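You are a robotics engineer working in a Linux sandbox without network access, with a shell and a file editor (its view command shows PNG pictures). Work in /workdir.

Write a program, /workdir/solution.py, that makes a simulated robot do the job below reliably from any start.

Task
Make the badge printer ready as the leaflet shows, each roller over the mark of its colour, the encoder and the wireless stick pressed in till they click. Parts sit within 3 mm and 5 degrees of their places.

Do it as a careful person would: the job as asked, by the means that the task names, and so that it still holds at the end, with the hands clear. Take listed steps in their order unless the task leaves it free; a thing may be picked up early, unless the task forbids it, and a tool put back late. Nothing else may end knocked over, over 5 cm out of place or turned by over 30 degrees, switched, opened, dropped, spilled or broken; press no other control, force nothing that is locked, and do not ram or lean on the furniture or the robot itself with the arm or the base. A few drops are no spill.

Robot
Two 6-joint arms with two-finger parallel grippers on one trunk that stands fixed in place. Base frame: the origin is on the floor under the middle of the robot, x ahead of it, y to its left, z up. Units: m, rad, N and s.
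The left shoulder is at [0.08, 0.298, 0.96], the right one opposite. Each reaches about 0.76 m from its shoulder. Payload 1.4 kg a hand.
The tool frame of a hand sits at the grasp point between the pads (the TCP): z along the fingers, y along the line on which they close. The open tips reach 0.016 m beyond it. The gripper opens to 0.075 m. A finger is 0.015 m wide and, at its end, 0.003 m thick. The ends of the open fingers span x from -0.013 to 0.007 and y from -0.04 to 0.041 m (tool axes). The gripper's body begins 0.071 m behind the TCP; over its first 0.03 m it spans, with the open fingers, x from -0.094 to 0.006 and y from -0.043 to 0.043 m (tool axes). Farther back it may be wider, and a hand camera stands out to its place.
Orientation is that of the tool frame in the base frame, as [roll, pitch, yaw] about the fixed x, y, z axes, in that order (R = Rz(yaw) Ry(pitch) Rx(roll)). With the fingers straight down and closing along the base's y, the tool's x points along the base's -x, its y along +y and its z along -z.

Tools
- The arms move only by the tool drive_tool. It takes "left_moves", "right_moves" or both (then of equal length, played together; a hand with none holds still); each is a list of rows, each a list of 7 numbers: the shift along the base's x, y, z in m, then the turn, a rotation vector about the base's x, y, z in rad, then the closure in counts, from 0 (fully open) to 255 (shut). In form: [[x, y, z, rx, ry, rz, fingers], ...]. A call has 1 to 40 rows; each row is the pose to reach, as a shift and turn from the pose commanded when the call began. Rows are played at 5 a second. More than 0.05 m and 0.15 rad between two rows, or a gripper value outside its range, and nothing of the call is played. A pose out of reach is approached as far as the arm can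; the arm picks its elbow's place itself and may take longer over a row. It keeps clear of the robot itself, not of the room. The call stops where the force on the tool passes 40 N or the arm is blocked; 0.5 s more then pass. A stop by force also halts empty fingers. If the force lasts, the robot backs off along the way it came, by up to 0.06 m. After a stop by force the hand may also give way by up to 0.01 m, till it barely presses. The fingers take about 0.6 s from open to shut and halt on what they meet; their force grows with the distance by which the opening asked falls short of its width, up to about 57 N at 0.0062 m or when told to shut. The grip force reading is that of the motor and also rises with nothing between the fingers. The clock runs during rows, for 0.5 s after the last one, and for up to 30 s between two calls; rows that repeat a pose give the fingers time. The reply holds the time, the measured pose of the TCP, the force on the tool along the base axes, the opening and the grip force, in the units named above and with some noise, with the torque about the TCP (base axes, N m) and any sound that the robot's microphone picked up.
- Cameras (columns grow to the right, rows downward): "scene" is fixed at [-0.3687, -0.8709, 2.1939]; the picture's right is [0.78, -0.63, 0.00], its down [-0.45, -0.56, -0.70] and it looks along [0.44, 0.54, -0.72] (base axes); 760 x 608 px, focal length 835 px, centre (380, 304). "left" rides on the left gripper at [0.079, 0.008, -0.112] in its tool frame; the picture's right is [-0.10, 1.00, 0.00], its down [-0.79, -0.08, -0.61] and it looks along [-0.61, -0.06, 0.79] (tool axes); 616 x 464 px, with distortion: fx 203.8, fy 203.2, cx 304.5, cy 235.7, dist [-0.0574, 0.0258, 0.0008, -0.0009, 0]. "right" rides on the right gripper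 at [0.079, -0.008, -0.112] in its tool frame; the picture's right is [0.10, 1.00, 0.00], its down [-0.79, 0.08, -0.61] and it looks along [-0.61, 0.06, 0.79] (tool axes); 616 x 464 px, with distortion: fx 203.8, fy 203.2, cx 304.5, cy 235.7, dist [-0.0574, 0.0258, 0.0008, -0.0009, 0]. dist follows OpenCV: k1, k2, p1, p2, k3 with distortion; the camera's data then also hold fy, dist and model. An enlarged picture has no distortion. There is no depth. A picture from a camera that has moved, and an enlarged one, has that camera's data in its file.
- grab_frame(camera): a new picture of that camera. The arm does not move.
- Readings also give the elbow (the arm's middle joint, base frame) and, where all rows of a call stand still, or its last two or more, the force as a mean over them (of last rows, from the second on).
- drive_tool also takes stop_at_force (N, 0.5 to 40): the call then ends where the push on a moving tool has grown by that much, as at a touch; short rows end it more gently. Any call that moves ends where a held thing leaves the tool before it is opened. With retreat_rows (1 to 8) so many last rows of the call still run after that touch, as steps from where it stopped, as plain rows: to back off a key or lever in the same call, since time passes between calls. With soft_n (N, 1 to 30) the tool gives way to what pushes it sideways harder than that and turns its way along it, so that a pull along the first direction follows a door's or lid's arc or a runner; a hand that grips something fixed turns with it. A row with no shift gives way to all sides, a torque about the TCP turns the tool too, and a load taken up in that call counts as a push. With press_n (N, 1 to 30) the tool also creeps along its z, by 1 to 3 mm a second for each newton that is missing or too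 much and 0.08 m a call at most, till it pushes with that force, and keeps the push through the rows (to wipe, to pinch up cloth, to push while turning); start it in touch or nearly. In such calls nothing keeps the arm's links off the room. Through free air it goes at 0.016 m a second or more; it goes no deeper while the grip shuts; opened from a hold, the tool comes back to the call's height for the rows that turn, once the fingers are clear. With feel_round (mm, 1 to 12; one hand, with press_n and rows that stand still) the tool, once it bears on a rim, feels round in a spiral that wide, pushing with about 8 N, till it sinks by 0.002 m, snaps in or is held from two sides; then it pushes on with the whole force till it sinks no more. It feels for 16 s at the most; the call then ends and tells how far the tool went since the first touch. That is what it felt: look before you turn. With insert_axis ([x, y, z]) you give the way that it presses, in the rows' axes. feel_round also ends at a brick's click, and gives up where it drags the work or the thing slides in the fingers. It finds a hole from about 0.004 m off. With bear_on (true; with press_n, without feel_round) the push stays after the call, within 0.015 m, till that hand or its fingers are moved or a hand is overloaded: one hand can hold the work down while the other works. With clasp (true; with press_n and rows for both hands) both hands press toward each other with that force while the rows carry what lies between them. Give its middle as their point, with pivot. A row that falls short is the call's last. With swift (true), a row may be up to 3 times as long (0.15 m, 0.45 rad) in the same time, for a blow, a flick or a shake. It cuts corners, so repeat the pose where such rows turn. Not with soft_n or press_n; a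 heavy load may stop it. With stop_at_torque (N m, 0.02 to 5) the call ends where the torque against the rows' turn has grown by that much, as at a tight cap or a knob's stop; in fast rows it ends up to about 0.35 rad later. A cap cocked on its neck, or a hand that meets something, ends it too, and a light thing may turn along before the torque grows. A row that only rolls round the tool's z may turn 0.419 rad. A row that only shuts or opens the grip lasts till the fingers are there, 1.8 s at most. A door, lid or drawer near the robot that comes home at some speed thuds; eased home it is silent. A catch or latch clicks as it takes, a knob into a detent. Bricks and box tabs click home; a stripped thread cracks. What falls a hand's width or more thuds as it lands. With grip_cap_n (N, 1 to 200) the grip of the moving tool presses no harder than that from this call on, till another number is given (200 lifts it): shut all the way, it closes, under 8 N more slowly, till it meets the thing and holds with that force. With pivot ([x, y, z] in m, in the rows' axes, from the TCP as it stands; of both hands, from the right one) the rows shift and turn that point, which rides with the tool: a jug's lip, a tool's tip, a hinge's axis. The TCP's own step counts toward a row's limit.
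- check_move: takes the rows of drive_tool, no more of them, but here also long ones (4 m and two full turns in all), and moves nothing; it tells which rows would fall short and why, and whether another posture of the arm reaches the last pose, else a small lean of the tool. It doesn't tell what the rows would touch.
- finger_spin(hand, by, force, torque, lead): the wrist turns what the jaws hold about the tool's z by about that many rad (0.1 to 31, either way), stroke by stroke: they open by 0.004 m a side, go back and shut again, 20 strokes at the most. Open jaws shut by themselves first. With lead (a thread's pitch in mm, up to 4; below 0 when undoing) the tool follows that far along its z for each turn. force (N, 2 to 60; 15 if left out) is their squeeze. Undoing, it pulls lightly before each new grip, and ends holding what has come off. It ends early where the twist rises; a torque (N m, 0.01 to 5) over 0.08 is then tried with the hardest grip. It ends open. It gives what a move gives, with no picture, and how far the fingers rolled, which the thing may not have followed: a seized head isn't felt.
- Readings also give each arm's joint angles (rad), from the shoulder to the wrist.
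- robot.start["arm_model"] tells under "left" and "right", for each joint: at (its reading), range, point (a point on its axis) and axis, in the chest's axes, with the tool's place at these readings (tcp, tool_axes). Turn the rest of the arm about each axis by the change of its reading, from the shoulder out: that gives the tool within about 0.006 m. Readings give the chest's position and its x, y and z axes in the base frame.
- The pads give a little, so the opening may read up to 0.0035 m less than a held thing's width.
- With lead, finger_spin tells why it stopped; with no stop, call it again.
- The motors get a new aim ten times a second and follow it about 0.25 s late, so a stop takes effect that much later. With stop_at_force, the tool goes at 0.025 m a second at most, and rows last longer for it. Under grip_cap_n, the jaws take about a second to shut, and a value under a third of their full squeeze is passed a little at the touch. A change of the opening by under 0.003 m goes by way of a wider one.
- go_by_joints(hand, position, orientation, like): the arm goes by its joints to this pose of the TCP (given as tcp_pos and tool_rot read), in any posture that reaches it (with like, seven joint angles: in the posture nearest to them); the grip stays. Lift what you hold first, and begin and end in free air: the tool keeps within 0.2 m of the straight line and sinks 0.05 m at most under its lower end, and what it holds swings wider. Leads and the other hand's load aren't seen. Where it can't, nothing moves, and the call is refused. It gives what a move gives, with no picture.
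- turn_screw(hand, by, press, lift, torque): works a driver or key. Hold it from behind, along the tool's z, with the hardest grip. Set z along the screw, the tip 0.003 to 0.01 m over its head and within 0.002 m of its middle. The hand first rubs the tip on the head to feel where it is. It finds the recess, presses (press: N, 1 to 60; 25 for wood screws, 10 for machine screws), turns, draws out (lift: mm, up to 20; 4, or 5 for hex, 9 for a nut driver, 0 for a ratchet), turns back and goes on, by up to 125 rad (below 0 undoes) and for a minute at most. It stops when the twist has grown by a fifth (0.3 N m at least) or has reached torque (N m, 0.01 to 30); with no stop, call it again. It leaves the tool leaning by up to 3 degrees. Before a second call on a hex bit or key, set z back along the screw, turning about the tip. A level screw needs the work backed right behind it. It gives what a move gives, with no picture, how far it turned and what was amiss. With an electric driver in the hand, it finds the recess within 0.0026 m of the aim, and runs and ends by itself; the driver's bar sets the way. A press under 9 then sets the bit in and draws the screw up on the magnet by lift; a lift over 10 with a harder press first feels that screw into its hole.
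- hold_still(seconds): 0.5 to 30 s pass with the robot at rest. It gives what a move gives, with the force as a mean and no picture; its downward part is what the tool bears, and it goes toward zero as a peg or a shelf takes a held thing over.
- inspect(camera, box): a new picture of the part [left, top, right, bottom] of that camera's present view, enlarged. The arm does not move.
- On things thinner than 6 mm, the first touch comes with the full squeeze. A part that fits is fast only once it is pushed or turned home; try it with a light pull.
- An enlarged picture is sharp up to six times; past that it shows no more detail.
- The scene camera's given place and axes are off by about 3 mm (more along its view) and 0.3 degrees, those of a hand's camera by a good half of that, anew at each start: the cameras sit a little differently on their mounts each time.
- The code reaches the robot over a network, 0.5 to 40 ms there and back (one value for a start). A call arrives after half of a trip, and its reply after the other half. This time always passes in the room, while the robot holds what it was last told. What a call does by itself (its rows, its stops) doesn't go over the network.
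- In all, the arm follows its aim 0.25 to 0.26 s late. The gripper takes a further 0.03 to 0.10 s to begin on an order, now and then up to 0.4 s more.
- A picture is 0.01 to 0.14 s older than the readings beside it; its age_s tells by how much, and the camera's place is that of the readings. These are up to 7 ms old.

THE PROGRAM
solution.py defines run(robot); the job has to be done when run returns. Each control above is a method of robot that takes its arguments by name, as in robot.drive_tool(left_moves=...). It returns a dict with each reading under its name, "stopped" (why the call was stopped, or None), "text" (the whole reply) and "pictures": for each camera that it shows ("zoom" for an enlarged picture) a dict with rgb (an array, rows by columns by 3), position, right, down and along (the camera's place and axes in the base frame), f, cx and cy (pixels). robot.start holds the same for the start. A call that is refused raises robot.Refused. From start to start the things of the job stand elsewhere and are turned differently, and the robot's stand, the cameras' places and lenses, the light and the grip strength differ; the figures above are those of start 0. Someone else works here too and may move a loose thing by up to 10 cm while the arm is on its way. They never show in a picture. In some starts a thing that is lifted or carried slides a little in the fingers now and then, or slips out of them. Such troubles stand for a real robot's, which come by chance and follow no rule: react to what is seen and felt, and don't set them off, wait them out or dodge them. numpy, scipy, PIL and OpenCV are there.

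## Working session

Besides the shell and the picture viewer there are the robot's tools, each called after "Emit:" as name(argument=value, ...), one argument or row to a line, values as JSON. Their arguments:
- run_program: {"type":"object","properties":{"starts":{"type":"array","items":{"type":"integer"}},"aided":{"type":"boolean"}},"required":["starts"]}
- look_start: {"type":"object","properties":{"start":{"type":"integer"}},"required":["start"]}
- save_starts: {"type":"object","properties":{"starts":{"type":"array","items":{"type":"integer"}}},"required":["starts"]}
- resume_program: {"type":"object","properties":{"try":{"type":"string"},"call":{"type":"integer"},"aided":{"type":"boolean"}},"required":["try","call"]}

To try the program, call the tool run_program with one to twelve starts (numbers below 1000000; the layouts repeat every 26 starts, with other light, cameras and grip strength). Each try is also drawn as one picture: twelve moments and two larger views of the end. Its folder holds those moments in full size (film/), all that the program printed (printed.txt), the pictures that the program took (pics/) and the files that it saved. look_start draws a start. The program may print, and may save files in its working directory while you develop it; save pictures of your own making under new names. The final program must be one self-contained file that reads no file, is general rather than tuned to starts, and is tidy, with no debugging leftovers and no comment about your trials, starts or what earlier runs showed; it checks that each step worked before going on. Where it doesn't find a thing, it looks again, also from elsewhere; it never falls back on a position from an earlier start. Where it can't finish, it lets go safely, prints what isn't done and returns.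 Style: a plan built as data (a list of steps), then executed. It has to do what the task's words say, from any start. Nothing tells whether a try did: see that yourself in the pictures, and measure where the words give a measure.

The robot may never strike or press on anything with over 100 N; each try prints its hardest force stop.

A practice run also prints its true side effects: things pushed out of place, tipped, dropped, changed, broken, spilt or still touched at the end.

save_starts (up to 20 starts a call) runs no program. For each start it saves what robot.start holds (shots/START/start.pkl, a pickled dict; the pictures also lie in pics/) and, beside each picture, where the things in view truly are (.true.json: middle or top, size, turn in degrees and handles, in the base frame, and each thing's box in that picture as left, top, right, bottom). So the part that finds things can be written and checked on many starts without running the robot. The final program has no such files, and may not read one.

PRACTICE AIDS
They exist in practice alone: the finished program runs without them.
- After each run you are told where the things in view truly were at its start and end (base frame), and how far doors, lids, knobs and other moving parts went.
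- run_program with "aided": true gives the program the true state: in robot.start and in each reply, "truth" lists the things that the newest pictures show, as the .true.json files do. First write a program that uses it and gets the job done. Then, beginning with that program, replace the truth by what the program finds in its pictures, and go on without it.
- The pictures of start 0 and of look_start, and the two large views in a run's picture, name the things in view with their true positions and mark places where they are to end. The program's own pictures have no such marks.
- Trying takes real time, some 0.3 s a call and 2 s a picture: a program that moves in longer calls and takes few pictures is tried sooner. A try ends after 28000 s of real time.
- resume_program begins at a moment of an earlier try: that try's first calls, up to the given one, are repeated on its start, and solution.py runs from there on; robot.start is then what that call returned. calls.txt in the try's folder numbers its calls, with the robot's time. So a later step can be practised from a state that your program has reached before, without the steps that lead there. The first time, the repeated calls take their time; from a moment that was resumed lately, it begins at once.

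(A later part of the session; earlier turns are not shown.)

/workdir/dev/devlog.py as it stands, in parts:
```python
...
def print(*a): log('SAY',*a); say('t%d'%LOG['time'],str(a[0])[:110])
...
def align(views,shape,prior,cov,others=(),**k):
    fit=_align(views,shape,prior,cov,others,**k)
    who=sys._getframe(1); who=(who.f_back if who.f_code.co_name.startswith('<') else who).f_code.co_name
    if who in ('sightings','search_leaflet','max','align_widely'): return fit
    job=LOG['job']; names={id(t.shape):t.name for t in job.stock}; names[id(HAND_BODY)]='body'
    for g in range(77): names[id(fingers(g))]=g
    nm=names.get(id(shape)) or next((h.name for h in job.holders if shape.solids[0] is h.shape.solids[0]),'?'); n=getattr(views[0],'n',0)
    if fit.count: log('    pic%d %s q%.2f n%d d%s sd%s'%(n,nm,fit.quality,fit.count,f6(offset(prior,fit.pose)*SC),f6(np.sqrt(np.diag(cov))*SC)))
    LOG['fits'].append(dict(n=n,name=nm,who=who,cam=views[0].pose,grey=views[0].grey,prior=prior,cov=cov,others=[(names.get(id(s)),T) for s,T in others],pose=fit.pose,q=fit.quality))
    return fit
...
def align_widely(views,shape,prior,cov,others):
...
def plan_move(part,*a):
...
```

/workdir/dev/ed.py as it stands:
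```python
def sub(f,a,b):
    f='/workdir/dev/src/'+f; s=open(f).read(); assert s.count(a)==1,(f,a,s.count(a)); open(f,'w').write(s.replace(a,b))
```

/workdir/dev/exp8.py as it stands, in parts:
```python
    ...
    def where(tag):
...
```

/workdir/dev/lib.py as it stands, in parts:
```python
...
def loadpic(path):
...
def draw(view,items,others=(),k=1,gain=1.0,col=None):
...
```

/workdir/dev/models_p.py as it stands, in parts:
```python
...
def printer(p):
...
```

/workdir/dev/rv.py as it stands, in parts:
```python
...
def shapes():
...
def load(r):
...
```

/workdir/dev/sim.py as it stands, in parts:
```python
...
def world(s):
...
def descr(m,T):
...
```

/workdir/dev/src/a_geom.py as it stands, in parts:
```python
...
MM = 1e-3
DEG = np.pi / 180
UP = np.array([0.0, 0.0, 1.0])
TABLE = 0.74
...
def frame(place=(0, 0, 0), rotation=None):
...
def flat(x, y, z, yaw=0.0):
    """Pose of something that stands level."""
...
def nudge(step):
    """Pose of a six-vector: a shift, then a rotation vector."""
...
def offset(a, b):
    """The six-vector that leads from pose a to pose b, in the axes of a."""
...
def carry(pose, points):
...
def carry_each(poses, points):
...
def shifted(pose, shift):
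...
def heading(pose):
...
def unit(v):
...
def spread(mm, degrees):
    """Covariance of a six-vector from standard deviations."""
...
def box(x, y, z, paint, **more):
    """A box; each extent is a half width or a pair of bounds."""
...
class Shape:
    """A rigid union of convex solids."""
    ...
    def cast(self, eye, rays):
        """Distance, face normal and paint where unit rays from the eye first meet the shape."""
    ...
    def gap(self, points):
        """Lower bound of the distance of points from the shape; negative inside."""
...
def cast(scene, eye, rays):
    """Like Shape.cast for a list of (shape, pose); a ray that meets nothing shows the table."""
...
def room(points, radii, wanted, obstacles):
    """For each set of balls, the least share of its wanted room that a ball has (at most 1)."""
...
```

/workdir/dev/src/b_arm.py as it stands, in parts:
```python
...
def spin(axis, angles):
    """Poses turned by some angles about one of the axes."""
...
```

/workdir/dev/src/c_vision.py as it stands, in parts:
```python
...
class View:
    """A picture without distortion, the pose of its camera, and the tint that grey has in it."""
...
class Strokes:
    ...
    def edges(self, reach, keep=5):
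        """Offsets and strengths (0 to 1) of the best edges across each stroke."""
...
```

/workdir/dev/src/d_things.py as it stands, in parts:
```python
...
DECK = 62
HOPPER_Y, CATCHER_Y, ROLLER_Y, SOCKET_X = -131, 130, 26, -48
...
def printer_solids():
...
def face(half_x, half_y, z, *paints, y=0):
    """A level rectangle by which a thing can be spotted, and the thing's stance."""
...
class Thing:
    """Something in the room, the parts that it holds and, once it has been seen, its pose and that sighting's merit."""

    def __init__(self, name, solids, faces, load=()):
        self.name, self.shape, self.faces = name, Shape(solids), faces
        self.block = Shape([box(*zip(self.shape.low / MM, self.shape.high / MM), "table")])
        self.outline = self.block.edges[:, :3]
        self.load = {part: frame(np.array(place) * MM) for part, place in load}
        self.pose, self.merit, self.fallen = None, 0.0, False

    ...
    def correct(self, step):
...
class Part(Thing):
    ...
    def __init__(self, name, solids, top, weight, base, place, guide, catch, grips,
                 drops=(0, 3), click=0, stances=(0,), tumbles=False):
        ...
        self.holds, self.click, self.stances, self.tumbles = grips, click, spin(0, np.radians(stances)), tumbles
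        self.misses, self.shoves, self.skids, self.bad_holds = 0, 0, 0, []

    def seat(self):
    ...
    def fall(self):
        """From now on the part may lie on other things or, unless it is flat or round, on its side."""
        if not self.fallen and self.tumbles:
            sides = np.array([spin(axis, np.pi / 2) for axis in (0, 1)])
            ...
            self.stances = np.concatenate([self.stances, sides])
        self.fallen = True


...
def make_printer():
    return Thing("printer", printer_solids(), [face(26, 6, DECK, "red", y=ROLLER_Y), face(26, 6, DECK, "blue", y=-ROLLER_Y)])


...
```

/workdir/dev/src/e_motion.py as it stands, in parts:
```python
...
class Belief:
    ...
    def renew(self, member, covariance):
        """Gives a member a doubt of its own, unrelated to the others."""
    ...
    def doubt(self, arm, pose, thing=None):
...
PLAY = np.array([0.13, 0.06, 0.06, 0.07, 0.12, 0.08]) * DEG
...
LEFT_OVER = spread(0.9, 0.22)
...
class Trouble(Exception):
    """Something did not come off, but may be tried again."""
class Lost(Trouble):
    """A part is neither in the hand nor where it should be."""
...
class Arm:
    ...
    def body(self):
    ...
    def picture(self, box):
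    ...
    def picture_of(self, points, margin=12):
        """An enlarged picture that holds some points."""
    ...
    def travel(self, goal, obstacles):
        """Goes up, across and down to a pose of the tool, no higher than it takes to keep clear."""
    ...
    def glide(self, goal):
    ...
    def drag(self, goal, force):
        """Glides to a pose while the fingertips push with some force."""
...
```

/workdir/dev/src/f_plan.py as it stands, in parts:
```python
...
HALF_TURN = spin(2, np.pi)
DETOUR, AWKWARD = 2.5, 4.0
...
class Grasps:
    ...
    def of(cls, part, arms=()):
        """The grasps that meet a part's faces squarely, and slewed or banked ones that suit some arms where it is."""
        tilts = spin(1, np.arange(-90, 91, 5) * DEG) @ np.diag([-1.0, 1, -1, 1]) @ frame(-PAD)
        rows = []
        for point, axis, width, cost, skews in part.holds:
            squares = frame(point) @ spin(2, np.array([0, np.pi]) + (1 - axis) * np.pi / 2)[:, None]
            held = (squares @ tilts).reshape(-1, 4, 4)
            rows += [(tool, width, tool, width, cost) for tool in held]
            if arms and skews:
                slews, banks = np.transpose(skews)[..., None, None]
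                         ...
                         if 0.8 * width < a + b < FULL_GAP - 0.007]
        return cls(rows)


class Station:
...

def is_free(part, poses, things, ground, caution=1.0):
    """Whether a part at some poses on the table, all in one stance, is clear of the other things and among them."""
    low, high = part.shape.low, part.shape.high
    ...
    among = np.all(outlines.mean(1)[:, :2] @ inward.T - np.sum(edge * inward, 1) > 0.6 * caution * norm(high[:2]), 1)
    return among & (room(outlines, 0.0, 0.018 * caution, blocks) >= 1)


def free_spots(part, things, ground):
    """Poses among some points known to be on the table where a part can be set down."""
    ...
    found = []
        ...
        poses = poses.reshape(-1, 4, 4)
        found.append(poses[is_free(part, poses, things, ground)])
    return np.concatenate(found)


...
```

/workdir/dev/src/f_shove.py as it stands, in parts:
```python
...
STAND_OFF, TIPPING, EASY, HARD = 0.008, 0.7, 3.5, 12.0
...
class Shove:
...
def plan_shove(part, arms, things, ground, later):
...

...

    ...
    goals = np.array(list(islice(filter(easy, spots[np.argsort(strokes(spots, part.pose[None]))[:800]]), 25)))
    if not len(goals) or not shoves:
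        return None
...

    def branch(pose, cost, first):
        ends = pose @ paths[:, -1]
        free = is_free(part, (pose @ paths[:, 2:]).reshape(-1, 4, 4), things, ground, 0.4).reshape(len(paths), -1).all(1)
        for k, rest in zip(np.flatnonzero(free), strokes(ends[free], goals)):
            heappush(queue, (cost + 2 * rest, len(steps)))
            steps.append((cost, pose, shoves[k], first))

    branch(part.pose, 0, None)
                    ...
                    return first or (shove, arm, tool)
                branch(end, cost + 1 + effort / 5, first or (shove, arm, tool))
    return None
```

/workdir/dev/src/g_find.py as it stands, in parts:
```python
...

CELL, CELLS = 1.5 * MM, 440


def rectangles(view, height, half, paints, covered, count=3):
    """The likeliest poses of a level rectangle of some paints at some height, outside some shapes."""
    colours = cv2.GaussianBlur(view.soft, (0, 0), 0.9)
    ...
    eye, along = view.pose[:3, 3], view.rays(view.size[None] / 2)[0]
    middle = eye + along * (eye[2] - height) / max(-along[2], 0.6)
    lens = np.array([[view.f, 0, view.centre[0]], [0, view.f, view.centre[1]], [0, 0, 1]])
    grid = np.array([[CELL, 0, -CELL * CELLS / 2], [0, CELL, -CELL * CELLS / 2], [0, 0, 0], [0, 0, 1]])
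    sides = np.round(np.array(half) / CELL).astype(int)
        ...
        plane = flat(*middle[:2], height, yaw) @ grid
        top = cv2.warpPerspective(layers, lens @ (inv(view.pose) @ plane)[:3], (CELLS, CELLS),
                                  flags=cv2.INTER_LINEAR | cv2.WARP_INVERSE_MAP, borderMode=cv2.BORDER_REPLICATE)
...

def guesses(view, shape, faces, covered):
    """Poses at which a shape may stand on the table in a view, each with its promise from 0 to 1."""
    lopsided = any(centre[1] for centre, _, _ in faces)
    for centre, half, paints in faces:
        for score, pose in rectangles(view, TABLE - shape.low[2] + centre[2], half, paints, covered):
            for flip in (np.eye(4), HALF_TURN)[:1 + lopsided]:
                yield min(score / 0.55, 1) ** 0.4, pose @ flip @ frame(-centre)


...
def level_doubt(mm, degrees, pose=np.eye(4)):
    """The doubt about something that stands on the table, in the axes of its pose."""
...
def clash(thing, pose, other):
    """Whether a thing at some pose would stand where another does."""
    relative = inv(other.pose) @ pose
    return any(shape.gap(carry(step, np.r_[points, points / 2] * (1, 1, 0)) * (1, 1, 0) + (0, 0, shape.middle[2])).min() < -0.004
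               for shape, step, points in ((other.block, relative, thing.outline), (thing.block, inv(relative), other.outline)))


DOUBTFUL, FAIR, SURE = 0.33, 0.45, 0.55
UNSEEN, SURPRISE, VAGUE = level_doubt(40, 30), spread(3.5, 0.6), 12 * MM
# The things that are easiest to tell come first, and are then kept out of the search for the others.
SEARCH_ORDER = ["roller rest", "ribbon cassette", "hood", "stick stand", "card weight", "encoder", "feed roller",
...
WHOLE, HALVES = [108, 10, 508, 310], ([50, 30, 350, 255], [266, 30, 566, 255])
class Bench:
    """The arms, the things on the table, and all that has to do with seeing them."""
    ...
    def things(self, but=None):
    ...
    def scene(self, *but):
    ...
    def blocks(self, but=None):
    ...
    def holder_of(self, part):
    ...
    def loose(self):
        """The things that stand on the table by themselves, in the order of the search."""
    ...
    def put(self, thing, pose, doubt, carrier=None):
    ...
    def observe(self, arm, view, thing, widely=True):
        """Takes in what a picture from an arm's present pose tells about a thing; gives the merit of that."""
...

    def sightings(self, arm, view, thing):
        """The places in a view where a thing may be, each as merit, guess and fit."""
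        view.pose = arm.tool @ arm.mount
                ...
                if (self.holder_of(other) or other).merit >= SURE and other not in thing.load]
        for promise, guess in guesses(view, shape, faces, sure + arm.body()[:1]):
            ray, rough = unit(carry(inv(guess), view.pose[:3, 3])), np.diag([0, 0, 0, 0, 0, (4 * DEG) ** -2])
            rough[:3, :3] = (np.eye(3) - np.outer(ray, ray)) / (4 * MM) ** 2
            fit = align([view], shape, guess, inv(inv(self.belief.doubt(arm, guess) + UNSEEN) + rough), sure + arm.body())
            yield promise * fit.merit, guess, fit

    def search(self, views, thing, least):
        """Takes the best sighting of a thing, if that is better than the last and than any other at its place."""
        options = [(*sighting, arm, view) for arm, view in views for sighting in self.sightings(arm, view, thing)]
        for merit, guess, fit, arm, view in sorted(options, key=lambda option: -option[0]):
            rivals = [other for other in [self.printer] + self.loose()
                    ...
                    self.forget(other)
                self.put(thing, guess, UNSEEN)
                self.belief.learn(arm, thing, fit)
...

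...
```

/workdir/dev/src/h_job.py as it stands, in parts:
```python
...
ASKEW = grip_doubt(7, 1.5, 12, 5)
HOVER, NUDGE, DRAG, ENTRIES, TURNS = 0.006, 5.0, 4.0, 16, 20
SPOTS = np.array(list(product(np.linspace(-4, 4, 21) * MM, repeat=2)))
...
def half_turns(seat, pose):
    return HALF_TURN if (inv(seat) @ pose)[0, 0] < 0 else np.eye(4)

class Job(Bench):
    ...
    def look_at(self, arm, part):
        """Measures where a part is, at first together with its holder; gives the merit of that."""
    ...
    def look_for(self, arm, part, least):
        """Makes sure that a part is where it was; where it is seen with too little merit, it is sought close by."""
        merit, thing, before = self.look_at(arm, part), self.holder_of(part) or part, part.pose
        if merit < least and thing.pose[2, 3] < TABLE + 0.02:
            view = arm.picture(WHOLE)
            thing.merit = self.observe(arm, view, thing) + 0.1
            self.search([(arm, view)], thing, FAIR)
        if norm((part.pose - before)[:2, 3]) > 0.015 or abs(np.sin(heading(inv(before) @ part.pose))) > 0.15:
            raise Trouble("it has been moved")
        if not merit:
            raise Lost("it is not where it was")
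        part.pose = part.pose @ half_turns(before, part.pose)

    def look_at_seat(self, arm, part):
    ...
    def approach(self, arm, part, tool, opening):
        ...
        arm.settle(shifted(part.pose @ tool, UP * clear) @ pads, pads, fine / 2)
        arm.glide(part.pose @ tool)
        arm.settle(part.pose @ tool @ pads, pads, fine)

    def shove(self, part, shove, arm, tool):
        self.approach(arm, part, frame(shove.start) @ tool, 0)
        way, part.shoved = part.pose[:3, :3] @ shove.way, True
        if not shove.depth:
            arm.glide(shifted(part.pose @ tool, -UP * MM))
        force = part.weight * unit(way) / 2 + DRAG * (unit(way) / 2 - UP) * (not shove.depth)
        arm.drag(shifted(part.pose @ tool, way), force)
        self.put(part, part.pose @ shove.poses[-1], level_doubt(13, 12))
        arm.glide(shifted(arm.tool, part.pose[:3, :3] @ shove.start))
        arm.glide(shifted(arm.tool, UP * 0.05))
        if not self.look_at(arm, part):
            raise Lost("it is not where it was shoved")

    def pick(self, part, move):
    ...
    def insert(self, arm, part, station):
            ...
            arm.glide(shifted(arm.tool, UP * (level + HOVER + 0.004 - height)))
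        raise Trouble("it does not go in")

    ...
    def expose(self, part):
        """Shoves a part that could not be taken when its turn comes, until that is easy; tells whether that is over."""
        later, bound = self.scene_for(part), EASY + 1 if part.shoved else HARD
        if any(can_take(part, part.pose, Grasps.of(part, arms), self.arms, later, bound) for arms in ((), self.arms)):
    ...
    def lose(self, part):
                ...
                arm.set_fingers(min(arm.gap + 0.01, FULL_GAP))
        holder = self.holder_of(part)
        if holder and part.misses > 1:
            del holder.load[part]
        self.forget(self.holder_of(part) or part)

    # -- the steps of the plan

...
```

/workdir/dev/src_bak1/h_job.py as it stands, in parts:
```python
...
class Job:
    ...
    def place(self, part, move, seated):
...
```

```bash
cd /workdir/dev; python - <<'E'
from ed import sub
sub('g_find.py','''def guesses(view, shape, faces, covered):
    """Poses at which a shape may stand on the table in a view, each with its promise from 0 to 1."""
    lopsided = any(centre[1] for centre, _, _ in faces)
    for centre, half, paints in faces:
        for score, pose in rectangles(view, TABLE - shape.low[2] + centre[2], half, paints, covered):
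            for flip in (np.eye(4), HALF_TURN)[:1 + lopsided]:
                yield min(score / 0.55, 1) ** 0.4, pose @ flip @ frame(-centre)
''','''def guesses(view, shape, faces, covered, floor):
    """Poses at which a shape may rest at some height in a view, each with its promise from 0 to 1."""
    lopsided = any(norm(centre[:2]) > MM for centre, *_ in faces)
    for centre, half, paints, stance in faces:
        bottom = carry(stance, shape.corners)[:, 2].min()
        for score, pose in rectangles(view, floor - bottom + centre[2], half, paints, covered):
            for flip in (np.eye(4), HALF_TURN)[:1 + lopsided]:
                yield min(score / 0.55, 1) ** 0.4, pose @ flip @ frame(-centre) @ stance
''')
sub('g_find.py','''    """Whether a thing at some pose would stand where another does."""
    relative = inv(other.pose) @ pose
    return any(shape.gap(carry(step, np.r_[points, points / 2] * (1, 1, 0)) * (1, 1, 0) + (0, 0, shape.middle[2])).min() < -0.004
               for shape, step, points in ((other.block, relative, thing.outline), (thing.block, inv(relative), other.outline)))
''','''    """Whether a thing at some pose would be where another is."""
    relative = inv(other.pose) @ pose
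    return any(first.bulk.gap(carry(step, second.core)).min() < -0.004
               for first, second, step in ((other, thing, relative), (thing, other, inv(relative))))
''')
sub('g_find.py','''UNSEEN, SURPRISE, VAGUE = level_doubt(40, 30), spread(3.5, 0.6), 12 * MM
''','''SURPRISE, VAGUE = spread(3.5, 0.6), 12 * MM
# What a thing may rest on, as the height, the doubt that this adds and its odds; all but the first after a fall only.
FLOORS = [(TABLE, 0, 1.0), (TABLE + 0.01, spread(8, 12), 0.8), (TABLE + (DECK + 5) * MM, spread(8, 12), 0.8)]
''')
sub('g_find.py','''        """The places in a view where a thing may be, each as merit, guess and fit."""''','''        """The places in a view where a thing may be, each as merit, guess, the doubt about that, and fit."""''')
sub('g_find.py','''        for promise, guess in guesses(view, shape, faces, sure + arm.body()[:1]):
            ray, rough = unit(carry(inv(guess), view.pose[:3, 3])), np.diag([0, 0, 0, 0, 0, (4 * DEG) ** -2])
            rough[:3, :3] = (np.eye(3) - np.outer(ray, ray)) / (4 * MM) ** 2
            fit = align([view], shape, guess, inv(inv(self.belief.doubt(arm, guess) + UNSEEN) + rough), sure + arm.body())
            yield promise * fit.merit, guess, fit
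''','''        for floor, looseness, odds in FLOORS if thing.fallen else FLOORS[:1]:
            for promise, guess in guesses(view, shape, faces, arm.body()[:1] + ([] if thing.fallen else sure), floor):
                ray, rough = unit(carry(inv(guess), view.pose[:3, 3])), np.zeros((6, 6))
                rough[:3, :3] = (np.eye(3) - np.outer(ray, ray)) / (4 * MM) ** 2
                rough[3:, 3:] = np.outer(guess[2, :3], guess[2, :3]) / (4 * DEG) ** 2
                unseen = level_doubt(40, 30, guess) + looseness
                fit = align([view], shape, guess, inv(inv(self.belief.doubt(arm, guess) + unseen) + rough), sure + arm.body())
                yield odds * promise * fit.merit, guess, unseen, fit
''')
sub('g_find.py','''        for merit, guess, fit, arm, view in sorted''','''        for merit, guess, unseen, fit, arm, view in sorted''')
sub('g_find.py','''                self.put(thing, guess, UNSEEN)''','''                self.put(thing, guess, unseen)''')
sub('d_things.py','''        self.outline = self.block.edges[:, :3]
''','''        self.outline, self.bulk = self.block.edges[:, :3], bulk or self.block
        about = self.bulk.edges[:, :3] - self.bulk.middle
        self.core = self.bulk.middle + np.r_[about * (1, 1, 0.4), about * 0.4]
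''')
sub('d_things.py','''    def __init__(self, name, solids, faces, load=()):''','''    def __init__(self, name, solids, faces, load=(), bulk=None):''')
sub('d_things.py','''    return Thing("printer", printer_solids(), [face(26, 6, DECK, "red", y=ROLLER_Y), face(26, 6, DECK, "blue", y=-ROLLER_Y)])''',
'''    return Thing("printer", printer_solids(), [face(26, 6, DECK, "red", y=ROLLER_Y), face(26, 6, DECK, "blue", y=-ROLLER_Y)],
                 bulk=Shape([box(66, 188, (0, DECK), "beige")]))''')

# ---- planning
sub('f_plan.py','''            squares = frame(point) @ spin(2, np.array([0, np.pi]) + (1 - axis) * np.pi / 2)[:, None]
            held = (squares @ tilts).reshape(-1, 4, 4)
            rows += [(tool, width, tool, width, cost) for tool in held]
''','''            towards = spin(1, (axis == 2) * np.sign(point[0]) * np.pi / 2)
            squares = frame(point) @ towards @ spin(2, np.array([0, np.pi]) + (axis != 1) * np.pi / 2)[:, None]
            held = (squares @ tilts).reshape(-1, 4, 4)
            rows += [(tool, width, tool, width, cost) for tool in held]
''')
sub('f_plan.py','''        return cls(rows)

''','''        grasps = cls(rows)
        for bad in part.bad_holds:
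            grasps.costs += DETOUR * np.exp(-norm(np.abs(grasps.held[:, :3, 2]) - np.abs(bad[2, :3]), axis=1) / 0.5)
        return grasps

''')
sub('f_plan.py','''        """The grasps that meet a part's faces squarely, and slewed or banked ones that suit some arms where it is."""''',
'''        """The grasps that meet a part's faces squarely, and slewed or banked ones that suit some arms where it is.

        Those cost more that are like a hold with which the part did not go in."""''')
sub('f_plan.py','''def is_free(part, poses, things, ground, caution=1.0):
    """Whether a part at some poses on the table, all in one stance, is clear of the other things and among them."""''',
'''def freedom(part, poses, things, ground, caution=1.0):
    """For poses on the table, all in one stance, the share of its wanted room that a part has; none far from the other things."""''')
sub('f_plan.py','''    return among & (room(outlines, 0.0, 0.018 * caution, blocks) >= 1)''','''    return np.where(among, room(outlines, 0.0, 0.018 * caution, blocks), -np.inf)''')
sub('f_plan.py','''poses[is_free(part, poses, things, ground)])''','''poses[freedom(part, poses, things, ground) >= 1])''')
sub('f_shove.py','''        ends = pose @ paths[:, -1]
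        free = is_free(part, (pose @ paths[:, 2:]).reshape(-1, 4, 4), things, ground, 0.4).reshape(len(paths), -1).all(1)
''','''        ends = pose @ paths[:, -1]
        shares = freedom(part, (pose @ paths).reshape(-1, 4, 4), things, ground, 0.4).reshape(len(paths), -1)
        free = shares[:, 2:].min(1) >= max(shares[0, 0] - 0.1, -0.5)
''')
sub('f_shove.py','''            heappush(queue, (cost + 2 * rest, len(steps)))
            steps.append((cost, pose, shoves[k], first))
''','''            spent = cost + 1 + (0 if shoves[k].depth else 0.5 * part.skids)
            heappush(queue, (spent + 2 * rest, len(steps)))
            steps.append((spent, pose, shoves[k], first))
''')
sub('f_shove.py','''branch(end, cost + 1 + effort / 5,''','''branch(end, cost + effort / 5,''')
sub('f_shove.py','''    if not len(goals) or not shoves:''','''    if not len(goals) or not shoves or part.pose[2, 2] < 0.99 or part.pose[2, 3] > TABLE + 0.015:''')

# ---- job
sub('h_job.py','HOVER, NUDGE, DRAG, ENTRIES, TURNS = 0.006, 5.0, 4.0, 16, 20','HOVER, NUDGE, DRAG, ENTRIES, TURNS = 0.006, 5.0, 6.5, 12, 20')
sub('h_job.py','''    return HALF_TURN if (inv(seat) @ pose)[0, 0] < 0 else np.eye(4)''','''    return HALF_TURN if np.trace((inv(seat) @ pose)[:2, :2]) < 0 else np.eye(4)''')
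sub('h_job.py','''        """Makes sure that a part is where it was; where it is seen with too little merit, it is sought close by."""
        merit, thing, before = self.look_at(arm, part), self.holder_of(part) or part, part.pose
        if merit < least and thing.pose[2, 3] < TABLE + 0.02:
            view = arm.picture(WHOLE)
            thing.merit = self.observe(arm, view, thing) + 0.1
            self.search([(arm, view)], thing, FAIR)
        if norm((part.pose - before)[:2, 3]) > 0.015 or abs(np.sin(heading(inv(before) @ part.pose))) > 0.15:
            raise Trouble("it has been moved")
        if not merit:
            raise Lost("it is not where it was")
        part.pose = part.pose @ half_turns(before, part.pose)
''','''        """Makes sure that a part is where it was, unless that is hidden; seen with too little merit, it is sought close by."""
        merit, thing, before = self.look_at(arm, part), self.holder_of(part) or part, part.pose
        if merit < least and self.in_sight(arm, thing):
            view = arm.picture(WHOLE)
            thing.merit = self.observe(arm, view, thing) + 0.1
            if thing.fallen or thing.pose[2, 3] < TABLE + 0.02:
                self.search([(arm, view)], thing, FAIR)
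            change = offset(before, part.pose @ half_turns(before, part.pose))
            if norm(change[:3]) > 0.015 or norm(change[3:]) > 0.15:
                raise Trouble("it has been moved")
            if not merit:
                raise Lost("it is not where it was")
            part.pose = before @ nudge(change)

    def look_after(self, arm, part, poses):
        """Finds a part near one of some poses on the table."""
        view = arm.picture_of(carry_each(poses, part.block.corners).reshape(-1, 3), 40)
        others = self.scene(part) + arm.body()
        fit = max((align_widely([view], part.shape, pose, self.belief.doubt(arm, pose) + level_doubt(13, 12, pose), others)
                   for pose in poses), key=lambda fit: fit.merit)
        self.put(part, fit.pose, level_doubt(5, 5, fit.pose))
        if self.observe(arm, view, part) < DOUBTFUL:
            raise Lost("it is not where it was left")
''')
sub('h_job.py','''        way, part.shoved = part.pose[:3, :3] @ shove.way, True
        if not shove.depth:
            arm.glide(shifted(part.pose @ tool, -UP * MM))
        force = part.weight * unit(way) / 2 + DRAG * (unit(way) / 2 - UP) * (not shove.depth)
        arm.drag(shifted(part.pose @ tool, way), force)
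        self.put(part, part.pose @ shove.poses[-1], level_doubt(13, 12))
        arm.glide(shifted(arm.tool, part.pose[:3, :3] @ shove.start))
        arm.glide(shifted(arm.tool, UP * 0.05))
        if not self.look_at(arm, part):
            raise Lost("it is not where it was shoved")
''','''        start, way = part.pose, part.pose[:3, :3] @ shove.way
        if not shove.depth:
            arm.glide(shifted(start @ tool, -UP * MM))
        force = 0.6 * part.weight * unit(way) + DRAG * (0.6 * unit(way) - UP) * (not shove.depth)
        part.shoves += 1
        with suppress(Trouble):
            arm.drag(shifted(start @ tool, way), force)
            arm.glide(shifted(arm.tool, start[:3, :3] @ shove.start))
        arm.travel(shifted(arm.tool, UP * 0.06), self.blocks(part))
        self.look_after(arm, part, start @ shove.poses[::3])
        part.skids += not shove.depth and (part.pose - start)[:3, 3] @ way < 0.4 * way @ way
''')
sub('h_job.py','''EASY + 1 if part.shoved else HARD''','''EASY + 1 if part.shoves else HARD''')
sub('h_job.py','''        raise Trouble("it does not go in")''','''        part.bad_holds.append(arm.hold)
        raise Trouble("it does not go in")''')
sub('h_job.py','''        holder = self.holder_of(part)
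        if holder and part.misses > 1:
            del holder.load[part]
''','''        holder = self.holder_of(part)
        if holder and part.misses > 1:
            del holder.load[part]
        if not self.holder_of(part):
            part.fall()
''')
sub('g_find.py','''    def sightings(self, arm, view, thing):''','''    def in_sight(self, arm, thing):
        """Whether the other things and the hand leave half of a thing open to an arm's camera."""
        eye = (arm.tool @ arm.mount)[:3, 3]
        rays = carry(thing.pose, thing.core) - eye
        return np.mean(cast(self.scene(thing, *thing.load) + arm.body(), eye, unit(rays))[0] > norm(rays, axis=1)) > 0.5

    def sightings(self, arm, view, thing):''')
E
grep -n "is_free\|UNSEEN\|shoved" src/*.py devlog.py t47.py sim.py fake.py top.py
```

```text
(no output)
```

```bash
cd /workdir/dev; python - <<'E'
from ed import sub
sub('g_find.py','''        """The places in a view where a thing may be, each as merit, guess, the doubt about that, and fit."""''',
'''        """The places in a view where a thing may be, each as merit, guess, its doubt, fit, and the things in the way."""''')
sub('g_find.py','''                yield odds * promise * fit.merit, guess, unseen, fit
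''','''                rivals = [other for other in [self.printer] + (self.loose() if floor == TABLE else [])
                          if other is not thing and other.pose is not None and clash(thing, fit.pose, other)]
                yield odds * promise * fit.merit, guess, unseen, fit, rivals
''')
sub('g_find.py','''        for merit, guess, unseen, fit, arm, view in sorted(options, key=lambda option: -option[0]):
            rivals = [other for other in [self.printer] + self.loose()
                      if other is not thing and other.pose is not None and clash(thing, fit.pose, other)]
''','''        for merit, guess, unseen, fit, rivals, arm, view in sorted(options, key=lambda option: -option[0]):
''')
sub('h_job.py','''        if not self.holder_of(part):
            part.fall()
''','''        if part.handled and not self.holder_of(part):
            part.fall()
''')
sub('h_job.py','''        arm.glide(part.pose @ tool)
        arm.settle''','''        part.handled = True
        arm.glide(part.pose @ tool)
        arm.settle''')
sub('d_things.py','''        self.misses, self.shoves, self.skids, self.bad_holds = 0, 0, 0, []''','''        self.handled, self.misses, self.shoves, self.skids, self.bad_holds = False, 0, 0, 0, []''')
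E
cat > t52.py <<'E'
# replay of survey rounds for a fallen part: t52.py RUN part firstround [rounds]
from rv import *
import sim
run,name,first=sys.argv[1],sys.argv[2],int(sys.argv[3]); L=load(run)
b=sim.Bench(sim.R(0)); part=b.parts[name]; print(len(L['rounds']),'rounds')
R0=L['rounds'][first]
for t in b.stock:
    if t.name in R0['poses'] and t is not part: b.put(t,R0['poses'][t.name],level_doubt(1,1)); t.merit=.6
for h in b.holders:
    for p in list(h.load):
        if p is part or norm((p.pose-h.pose)[:2,3])>.04: del h.load[p]
for p in b.parts.values():
    if p is not part and p.base.pose is not None and norm((p.pose-p.seat())[:3,3])<.005: b.fitted[p]=p.place
part.fall(); ims=[]
for R in L['rounds'][first:first+int((sys.argv+[3])[4])]:
    views=[]
    for v in R['views']:
        arm=[a for a in b.arms if a.name==v['arm']][0]; arm.motors=v['motors']; arm.mount=v['mount']; arm.gap=0; arm.errors[:]=0; arm.correct(0)
        arm.errors[12:18]=offset(arm.tool,v['tool']); arm.correct(0)
        b.belief.renew(arm,np.diag(np.r_[np.diag(spread(.5,.05)),np.full(6,.1*DEG)**2,np.diag(LEFT_OVER),PLAY**2]))
        views.append((arm,View(loadpic(L['pics'][v['n']-1]),v['cam'],v['grey'])))
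    t0=time.time(); opts=[(*s,a,v) for a,v in views for s in b.sightings(a,v,part)]; opts.sort(key=lambda o:-o[0]); print('round %.0fs'%(time.time()-t0),len(opts))
    for o in opts[:6]: T=o[3].pose; print('  %.2f'%o[0],np.round(carry(T,part.shape.middle)*1000),'up',np.round(T[2,:3],2),'q%.2f n%d'%(o[3].quality,o[3].count),[r.name for r in o[4]])
    o=opts[0]; im=draw(o[-1],[(part.shape,o[3].pose)],gain=1.4); ims.append(cv2.resize(im,(616,462)))
while len(ims)%2: ims.append(ims[0]*0)
cv2.imwrite('ov.png',np.vstack([np.hstack(ims[i:i+2]) for i in range(0,len(ims),2)]))
E
grep -c ^ROUND ../runs/023_start56/log.txt; grep -n "^ROUND\|^FOUND" ../runs/023_start56/log.txt | cut -c1-120; python t52.py 023_start56 'card stack' 2 4
```

```text
11
8:ROUND [5, 6, 7, 8] prin1.00 leaf0.66 enco0.53 hood0.57 hopp0.54 catc0.69
35:ROUND [9, 10, 11, 12] prin1.00 leaf0.66 rest0.56 stan0.63 enco0.55 cass0.56 hood0.70 hopp0.71 stac0.55 weig0.78 lid0.
390:ROUND [78, 79, 80, 81] prin1.00 leaf0.66 rest0.45 stan0.45 weig0.45 lid0.45 catc0.68
416:ROUND [82, 83, 84, 85] prin1.00 leaf0.66 rest0.75 stan0.64 weig0.77 lid0.48 catc0.68
433:ROUND [86, 87, 88, 89] prin1.00 leaf0.66 rest0.75 stan0.64 weig0.77 lid0.48 catc0.68
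449:ROUND [90, 91, 92, 93] prin1.00 leaf0.66 rest0.75 stan0.64 weig0.77 lid0.48 catc0.70
462:ROUND [94, 95, 96, 97] prin1.00 leaf0.66 rest0.75 stan0.64 weig0.77 lid0.48 catc0.70
483:ROUND [98, 99, 100, 101] prin1.00 leaf0.66 rest0.75 stan0.68 weig0.77 lid0.71 catc0.70
497:ROUND [102, 103, 104, 105] prin1.00 leaf0.66 rest0.79 stan0.68 weig0.77 lid0.71 catc0.70
505:ROUND [106, 107, 108, 109] prin1.00 leaf0.66 rest0.79 stan0.68 weig0.77 lid0.71 catc0.70
525:ROUND [110, 111, 112, 113] prin1.00 leaf0.66 rest0.79 stan0.68 weig0.77 lid0.71 catc0.70
11 rounds
round 8s 216
  0.51 [ 598. -380.  763.] up [ 0.05 -0.12  0.99] q0.74 n20 []
  0.48 [ 563. -341.  812.] up [ 0.02 -0.06  1.  ] q0.67 n27 []
  0.48 [ 563. -341.  812.] up [-0.02  0.06  1.  ] q0.67 n26 []
  0.47 [516. -31. 829.] up [-0.94  0.03 -0.34] q0.64 n30 []
  0.41 [514. -30. 829.] up [-0.95 -0.13  0.28] q0.57 n27 []
  0.39 [547. 278. 757.] up [0.13 0.05 0.99] q0.60 n21 ['printer']
round 9s 216
  0.55 [ 379. -239.  767.] up [-1.  0. -0.] q0.62 n23 []
  0.55 [ 379. -239.  767.] up [-1. -0.  0.] q0.62 n23 []
  0.43 [485. -39. 832.] up [-0.96  0.09 -0.25] q0.63 n16 []
  0.43 [ 570. -359.  783.] up [ 0.  1. -0.] q0.53 n12 ['catcher']
  0.43 [ 522. -326.  825.] up [-0.03  0.31  0.95] q0.65 n14 []
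  0.42 [ 374. -234.  775.] up [-0.99  0.09  0.07] q0.60 n22 []
round 7s 216
  0.48 [ 756. -114.  832.] up [-0.98 -0.15 -0.12] q0.71 n23 []
  0.48 [ 755. -114.  832.] up [-0.98  0.15  0.12] q0.71 n23 []
  0.44 [ 575. -111.  842.] up [-0.94  0.05 -0.33] q0.68 n23 []
  0.43 [826. 209. 760.] up [0.01 0.16 0.99] q0.82 n5 []
  0.43 [826. 209. 760.] up [-0.01 -0.16  0.99] q0.82 n5 []
  0.34 [603. -54. 780.] up [-1.   -0.   -0.08] q0.54 n10 ['printer']
round 8s 216
  0.46 [ 559. -373.  811.] up [ 0.   -0.09  1.  ] q0.64 n25 []
  0.45 [ 559. -373.  812.] up [-0.   0.1  1. ] q0.63 n25 []
  0.44 [ 560. -373.  811.] up [ 0.   -0.09  1.  ] q0.62 n24 []
  0.44 [ 560. -373.  811.] up [-0.    0.09  1.  ] q0.61 n24 []
  0.42 [510. 255. 839.] up [-1.   -0.06 -0.05] q0.58 n29 []
  0.41 [ 590. -381.  769.] up [-0.04 -0.04  1.  ] q0.59 n19 []
```

View /workdir/dev/ov.png

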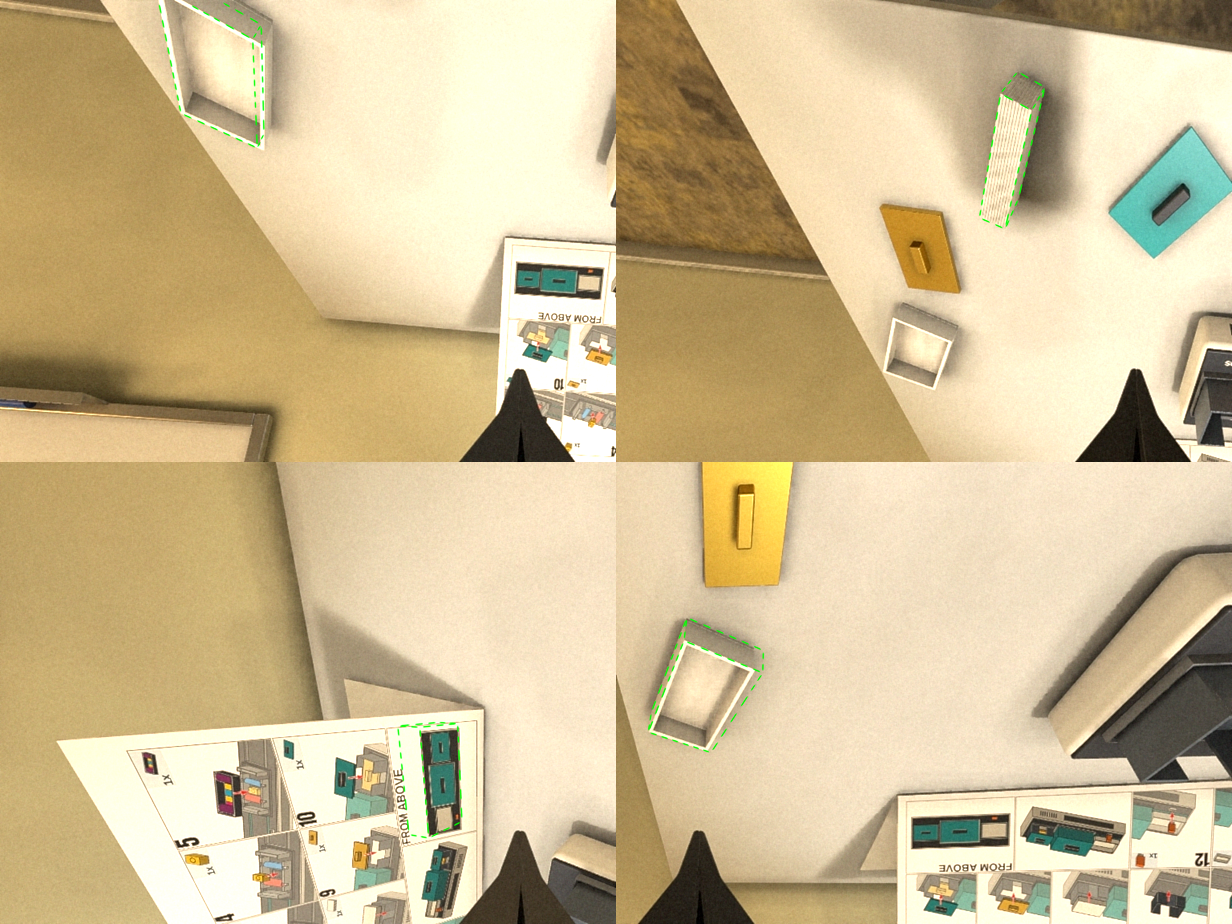

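```bash
cd /workdir/dev; python - <<'E'
from ed import sub
sub('g_find.py','''CELL, CELLS = 1.5 * MM, 440


def rectangles(view, height, half, paints, covered, count=3):
    """The likeliest poses of a level rectangle of some paints at some height, outside some shapes."""''','''CELL = 1.5 * MM


def rectangles(view, height, half, paints, covered, near=None, count=3):
    """The likeliest poses of a level rectangle of some paints at some height, outside some shapes and perhaps near a place."""''')
sub('g_find.py','''    middle = eye + along * (eye[2] - height) / max(-along[2], 0.6)
''','''    middle, cells = (eye + along * (eye[2] - height) / max(-along[2], 0.6), 440) if near is None else (near, 190)
''')
sub('g_find.py','''[[CELL, 0, -CELL * CELLS / 2], [0, CELL, -CELL * CELLS / 2],''','''[[CELL, 0, -CELL * cells / 2], [0, CELL, -CELL * cells / 2],''')
sub('g_find.py','''(CELLS, CELLS),''','''(cells, cells),''')
sub('g_find.py','''def guesses(view, shape, faces, covered, floor):''','''def guesses(view, shape, faces, floor, covered, near):''')
sub('g_find.py','''half, paints, covered):
            for flip''','''half, paints, covered, near):
            for flip''')
sub('g_find.py','''# What a thing may rest on, as the height, the doubt that this adds and its odds; all but the first after a fall only.
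FLOORS = [(TABLE, 0, 1.0), (TABLE + 0.01, spread(8, 12), 0.8), (TABLE + (DECK + 5) * MM, spread(8, 12), 0.8)]
''','''# What a part may rest on near where it fell: the height, the doubt that this adds, and the odds.
FLOORS = [(TABLE, 0, 1.0), (TABLE + 0.01, spread(8, 12), 0.8), (TABLE + (DECK + 5) * MM, spread(8, 12), 0.8)]
''')
sub('g_find.py','''        for floor, looseness, odds in FLOORS if thing.fallen else FLOORS[:1]:
            for promise, guess in guesses(view, shape, faces, arm.body()[:1] + ([] if thing.fallen else sure), floor):
''','''        areas = [(*FLOORS[0], sure, None)] + [(*floor, [], thing.fell_at) for floor in FLOORS if thing.fell_at is not None]
        for floor, looseness, odds, covered, near in areas:
            for promise, guess in guesses(view, shape, faces, floor, covered + arm.body()[:1], near):
''')
sub('d_things.py','''        self.pose, self.merit, self.fallen = None, 0.0, False''','''        self.pose, self.merit, self.fell_at = None, 0.0, None''')
sub('d_things.py','''        if not self.fallen and self.tumbles:''','''        if self.fell_at is None and self.tumbles:''')
sub('d_things.py','''        self.fallen = True
''','''        self.fell_at = self.pose[:3, 3]
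''')
sub('h_job.py','''            if thing.fallen or thing.pose''','''            if thing.fell_at is not None or thing.pose''')
s=open('t52.py').read().replace("part.fall();","part.pose=flat(*[float(a)/1000 for a in sys.argv[5].split(',')],.8); part.fall(); part.pose=None;"); open('t52.py','w').write(s)
E
python t52.py 023_start56 'card stack' 2 2 400,-250;  python t52.py 023_start56 'card stack' 2 3 540,-60 | grep -v "^round" | sort -r | head -4; python t52.py 024_start59 'feed roller' 2 3 500,-100
```

```text
11 rounds
round 6s 128
  0.34 [ 497. -279.  852.] up [ 0.21  0.98 -0.06] q0.51 n16 []
  0.30 [ 510. -284.  854.] up [-0.04  1.   -0.03] q0.45 n15 []
  0.30 [ 510. -284.  854.] up [0.04 1.   0.03] q0.45 n15 []
  0.29 [ 497. -277.  853.] up [-0.02  1.    0.03] q0.46 n13 []
  0.27 [684.  53. 767.] up [-1. -0. -0.] q0.62 n6 []
  0.27 [ 543. -339.  836.] up [-0.99 -0.11 -0.03] q0.48 n19 []
round 7s 180
  0.55 [ 379. -239.  767.] up [-1. -0. -0.] q0.62 n23 []
  0.55 [ 379. -239.  767.] up [-1.  0. -0.] q0.62 n23 []
  0.55 [ 379. -239.  767.] up [-1. -0.  0.] q0.62 n23 []
  0.55 [ 379. -239.  767.] up [-1.  0.  0.] q0.62 n23 []
  0.45 [ 378. -235.  770.] up [-1.    0.04  0.08] q0.64 n23 []
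  0.45 [ 378. -235.  769.] up [-1.   -0.04 -0.08] q0.63 n23 []
11 rounds
  0.55 [ 379. -239.  767.] up [-1. -0.  0.] q0.62 n23 []
  0.55 [ 379. -239.  767.] up [-1.  0. -0.] q0.62 n23 []
  0.47 [596. -56. 775.] up [-0.94  0.02 -0.33] q0.70 n15 ['printer']
5 rounds
round 1s 7
  0.11 [576. -70. 816.] up [-0.05  0.01  1.  ] q0.28 n6 []
  0.00 [638. -46. 751.] up [0. 0. 1.] q0.00 n0 ['printer']
  0.00 [627. -46. 751.] up [0. 0. 1.] q0.00 n0 ['printer']
  0.00 [651. -47. 751.] up [0. 0. 1.] q0.00 n0 ['printer']
  0.00 [620. -48. 761.] up [0. 0. 1.] q0.00 n0 ['printer']
  0.00 [632. -49. 761.] up [0. 0. 1.] q0.00 n0 ['printer']
round 2s 33
  0.25 [ 506. -115.  751.] up [0. 0. 1.] q0.41 n6 []
  0.23 [ 496. -100.  763.] up [-0.07  0.02  1.  ] q0.48 n7 []
  0.23 [ 506. -114.  751.] up [-0. -0.  1.] q0.49 n8 []
  0.18 [498. -97. 762.] up [ 0.02 -0.02  1.  ] q0.50 n8 []
  0.15 [ 505. -113.  751.] up [-0. -0.  1.] q0.42 n6 []
  0.14 [ 504. -117.  751.] up [ 0. -0.  1.] q0.32 n3 []
round 1s 12
  0.62 [ 509. -118.  751.] up [ 0. -0.  1.] q0.78 n12 []
  0.62 [ 509. -118.  751.] up [ 0. -0.  1.] q0.77 n12 []
  0.43 [ 510. -121.  757.] up [-0.01  0.03  1.  ] q0.69 n11 []
  0.37 [ 509. -118.  751.] up [ 0. -0.  1.] q0.76 n11 []
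  0.15 [582. -79. 815.] up [-0.04  0.    1.  ] q0.35 n6 []
  0.15 [ 519. -143.  816.] up [-0.09  0.01  1.  ] q0.34 n8 []
```

```bash
cd /workdir/dev; cat > t53.py <<'E'
from sim import *
def solve(b,p):
    o=''; seat=p.seat(); t0=time.time()
    for leg in range(4):
        m=plan_move(p,b.arms,b.things(),b.ground)
        if m is None: o+='FAIL'; break
        p.pose=m.target.pose; seated=m.target.drop is not None
        o+='%s%.1f w%d %s>%s'%(m.arm.name[0].upper(),m.cost,m.met_width/MM+.5,descr(m,m.source.pose@m.met),descr(m,m.target.pose@m.held))+' up%d'%np.argmax(np.abs(m.target.pose[2,:3]))+' skew'*(m.met_width!=m.held_width)
        if seated: break
        o+=' + '
    return o+' %.0fs'%(time.time()-t0)
def at_turn(s,name):
    b=world(s); part=b.parts[name]
    for p in b.parts.values():
        if p is part: break
        p.pose=p.seat()
    part.fall(); return b,part
if __name__=='__main__':
  if sys.argv[1]=='known':
    b,p=at_turn(7,'feed roller'); p.pose=flat(.509,-.118+.012,.751,87*DEG); print(b.holders[1].pose[:2,3],b.printer.pose[:2,3]); p.pose[0,3]=b.printer.pose[0,3]-.079; print(solve(b,p))
    b,p=at_turn(4,'card stack'); p.pose=flat(.379,-.239,.767,0)@spin(1,np.pi/2)@frame((0,0,-.01)); print(solve(b,p))
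  else:
    name=sys.argv[1]; rng=np.random.default_rng(1)
    for s in map(int,sys.argv[2:]):
        b,p=at_turn(s,name); home=p.pose; spots=free_spots(p,b.things(),b.ground)
        if p.tumbles: spots=spots[np.abs(spots[:,2,2])<.5]
        spots=spots[norm(spots[:,:2,3]-home[:2,3],axis=1)<.12]
        for k in rng.choice(len(spots),3):
            p.pose=spots[k]; print(s,name,np.round(p.pose[:2,3],2),'up',np.round(p.pose[2,:3]),'z->%d'%(np.arctan2(p.pose[1,2],p.pose[0,2])/DEG),solve(b,p),flush=True)
E
(python t53.py known; python t53.py 'wireless stick' 0 1 2 3 5) > o1.txt 2>&1 & (python t53.py encoder 0 1 2; python t53.py hopper 0 1 2;  python t53.py 'card stack' 0 1) > o2.txt 2>&1; wait; cat o1.txt o2.txt
```

```text
[ 0.47 -0.11] [ 0.58 -0.07]
Traceback (most recent call last):
  File "/workdir/dev/t53.py", line 20, in <module>
    b,p=at_turn(7,'feed roller'); p.pose=flat(.509,-.118+.012,.751,87*DEG); print(b.holders[1].pose[:2,3],b.printer.pose[:2,3]); p.pose[0,3]=b.printer.pose[0,3]-.079; print(solve(b,p))
                                                                                                                                                                             ~~~~~^^^^^
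  File "/workdir/dev/t53.py", line 8, in solve
    o+='%s%.1f w%d %s>%s'%(m.arm.name[0].upper(),m.cost,m.met_width/MM+.5,descr(m,m.source.pose@m.met),descr(m,m.target.pose@m.held))+' up%d'%np.argmax(np.abs(m.target.pose[2,:3]))+' skew'*(m.met_width!=m.held_width)
                                                                                                                                                                                     ~~~~~~~^^~~~~~~~~~~~~~~~~~~~~~~~~~~
TypeError: can't multiply sequence by non-int of type 'numpy.bool'
Traceback (most recent call last):
  File "/workdir/dev/t53.py", line 29, in <module>
    p.pose=spots[k]; print(s,name,np.round(p.pose[:2,3],2),'up',np.round(p.pose[2,:3]),'z->%d'%(np.arctan2(p.pose[1,2],p.pose[0,2])/DEG),solve(b,p),flush=True)
                                                                                                                                         ~~~~~^^^^^
  File "/workdir/dev/t53.py", line 8, in solve
    o+='%s%.1f w%d %s>%s'%(m.arm.name[0].upper(),m.cost,m.met_width/MM+.5,descr(m,m.source.pose@m.met),descr(m,m.target.pose@m.held))+' up%d'%np.argmax(np.abs(m.target.pose[2,:3]))+' skew'*(m.met_width!=m.held_width)
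                                                                                                                                                                                     ~~~~~~~^^~~~~~~~~~~~~~~~~~~~~~~~~~~
TypeError: can't multiply sequence by non-int of type 'numpy.bool'
Traceback (most recent call last):
  File "/workdir/dev/t53.py", line 29, in <module>
    p.pose=spots[k]; print(s,name,np.round(p.pose[:2,3],2),'up',np.round(p.pose[2,:3]),'z->%d'%(np.arctan2(p.pose[1,2],p.pose[0,2])/DEG),solve(b,p),flush=True)
                                                                                                                                         ~~~~~^^^^^
  File "/workdir/dev/t53.py", line 8, in solve
    o+='%s%.1f w%d %s>%s'%(m.arm.name[0].upper(),m.cost,m.met_width/MM+.5,descr(m,m.source.pose@m.met),descr(m,m.target.pose@m.held))+' up%d'%np.argmax(np.abs(m.target.pose[2,:3]))+' skew'*(m.met_width!=m.held_width)
                                                                                                                                                                                     ~~~~~~~^^~~~~~~~~~~~~~~~~~~~~~~~~~~
TypeError: can't multiply sequence by non-int of type 'numpy.bool'
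Traceback (most recent call last):
  File "/workdir/dev/t53.py", line 29, in <module>
    p.pose=spots[k]; print(s,name,np.round(p.pose[:2,3],2),'up',np.round(p.pose[2,:3]),'z->%d'%(np.arctan2(p.pose[1,2],p.pose[0,2])/DEG),solve(b,p),flush=True)
                                                                                                                                         ~~~~~^^^^^
  File "/workdir/dev/t53.py", line 8, in solve
    o+='%s%.1f w%d %s>%s'%(m.arm.name[0].upper(),m.cost,m.met_width/MM+.5,descr(m,m.source.pose@m.met),descr(m,m.target.pose@m.held))+' up%d'%np.argmax(np.abs(m.target.pose[2,:3]))+' skew'*(m.met_width!=m.held_width)
                                                                                                                                                                                     ~~~~~~~^^~~~~~~~~~~~~~~~~~~~~~~~~~~
TypeError: can't multiply sequence by non-int of type 'numpy.bool'
Traceback (most recent call last):
  File "/workdir/dev/t53.py", line 29, in <module>
    p.pose=spots[k]; print(s,name,np.round(p.pose[:2,3],2),'up',np.round(p.pose[2,:3]),'z->%d'%(np.arctan2(p.pose[1,2],p.pose[0,2])/DEG),solve(b,p),flush=True)
                                                                                                                                         ~~~~~^^^^^
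  File "/workdir/dev/t53.py", line 8, in solve
    o+='%s%.1f w%d %s>%s'%(m.arm.name[0].upper(),m.cost,m.met_width/MM+.5,descr(m,m.source.pose@m.met),descr(m,m.target.pose@m.held))+' up%d'%np.argmax(np.abs(m.target.pose[2,:3]))+' skew'*(m.met_width!=m.held_width)
                                                                                                                                                                                     ~~~~~~~^^~~~~~~~~~~~~~~~~~~~~~~~~~~
TypeError: can't multiply sequence by non-int of type 'numpy.bool'
```

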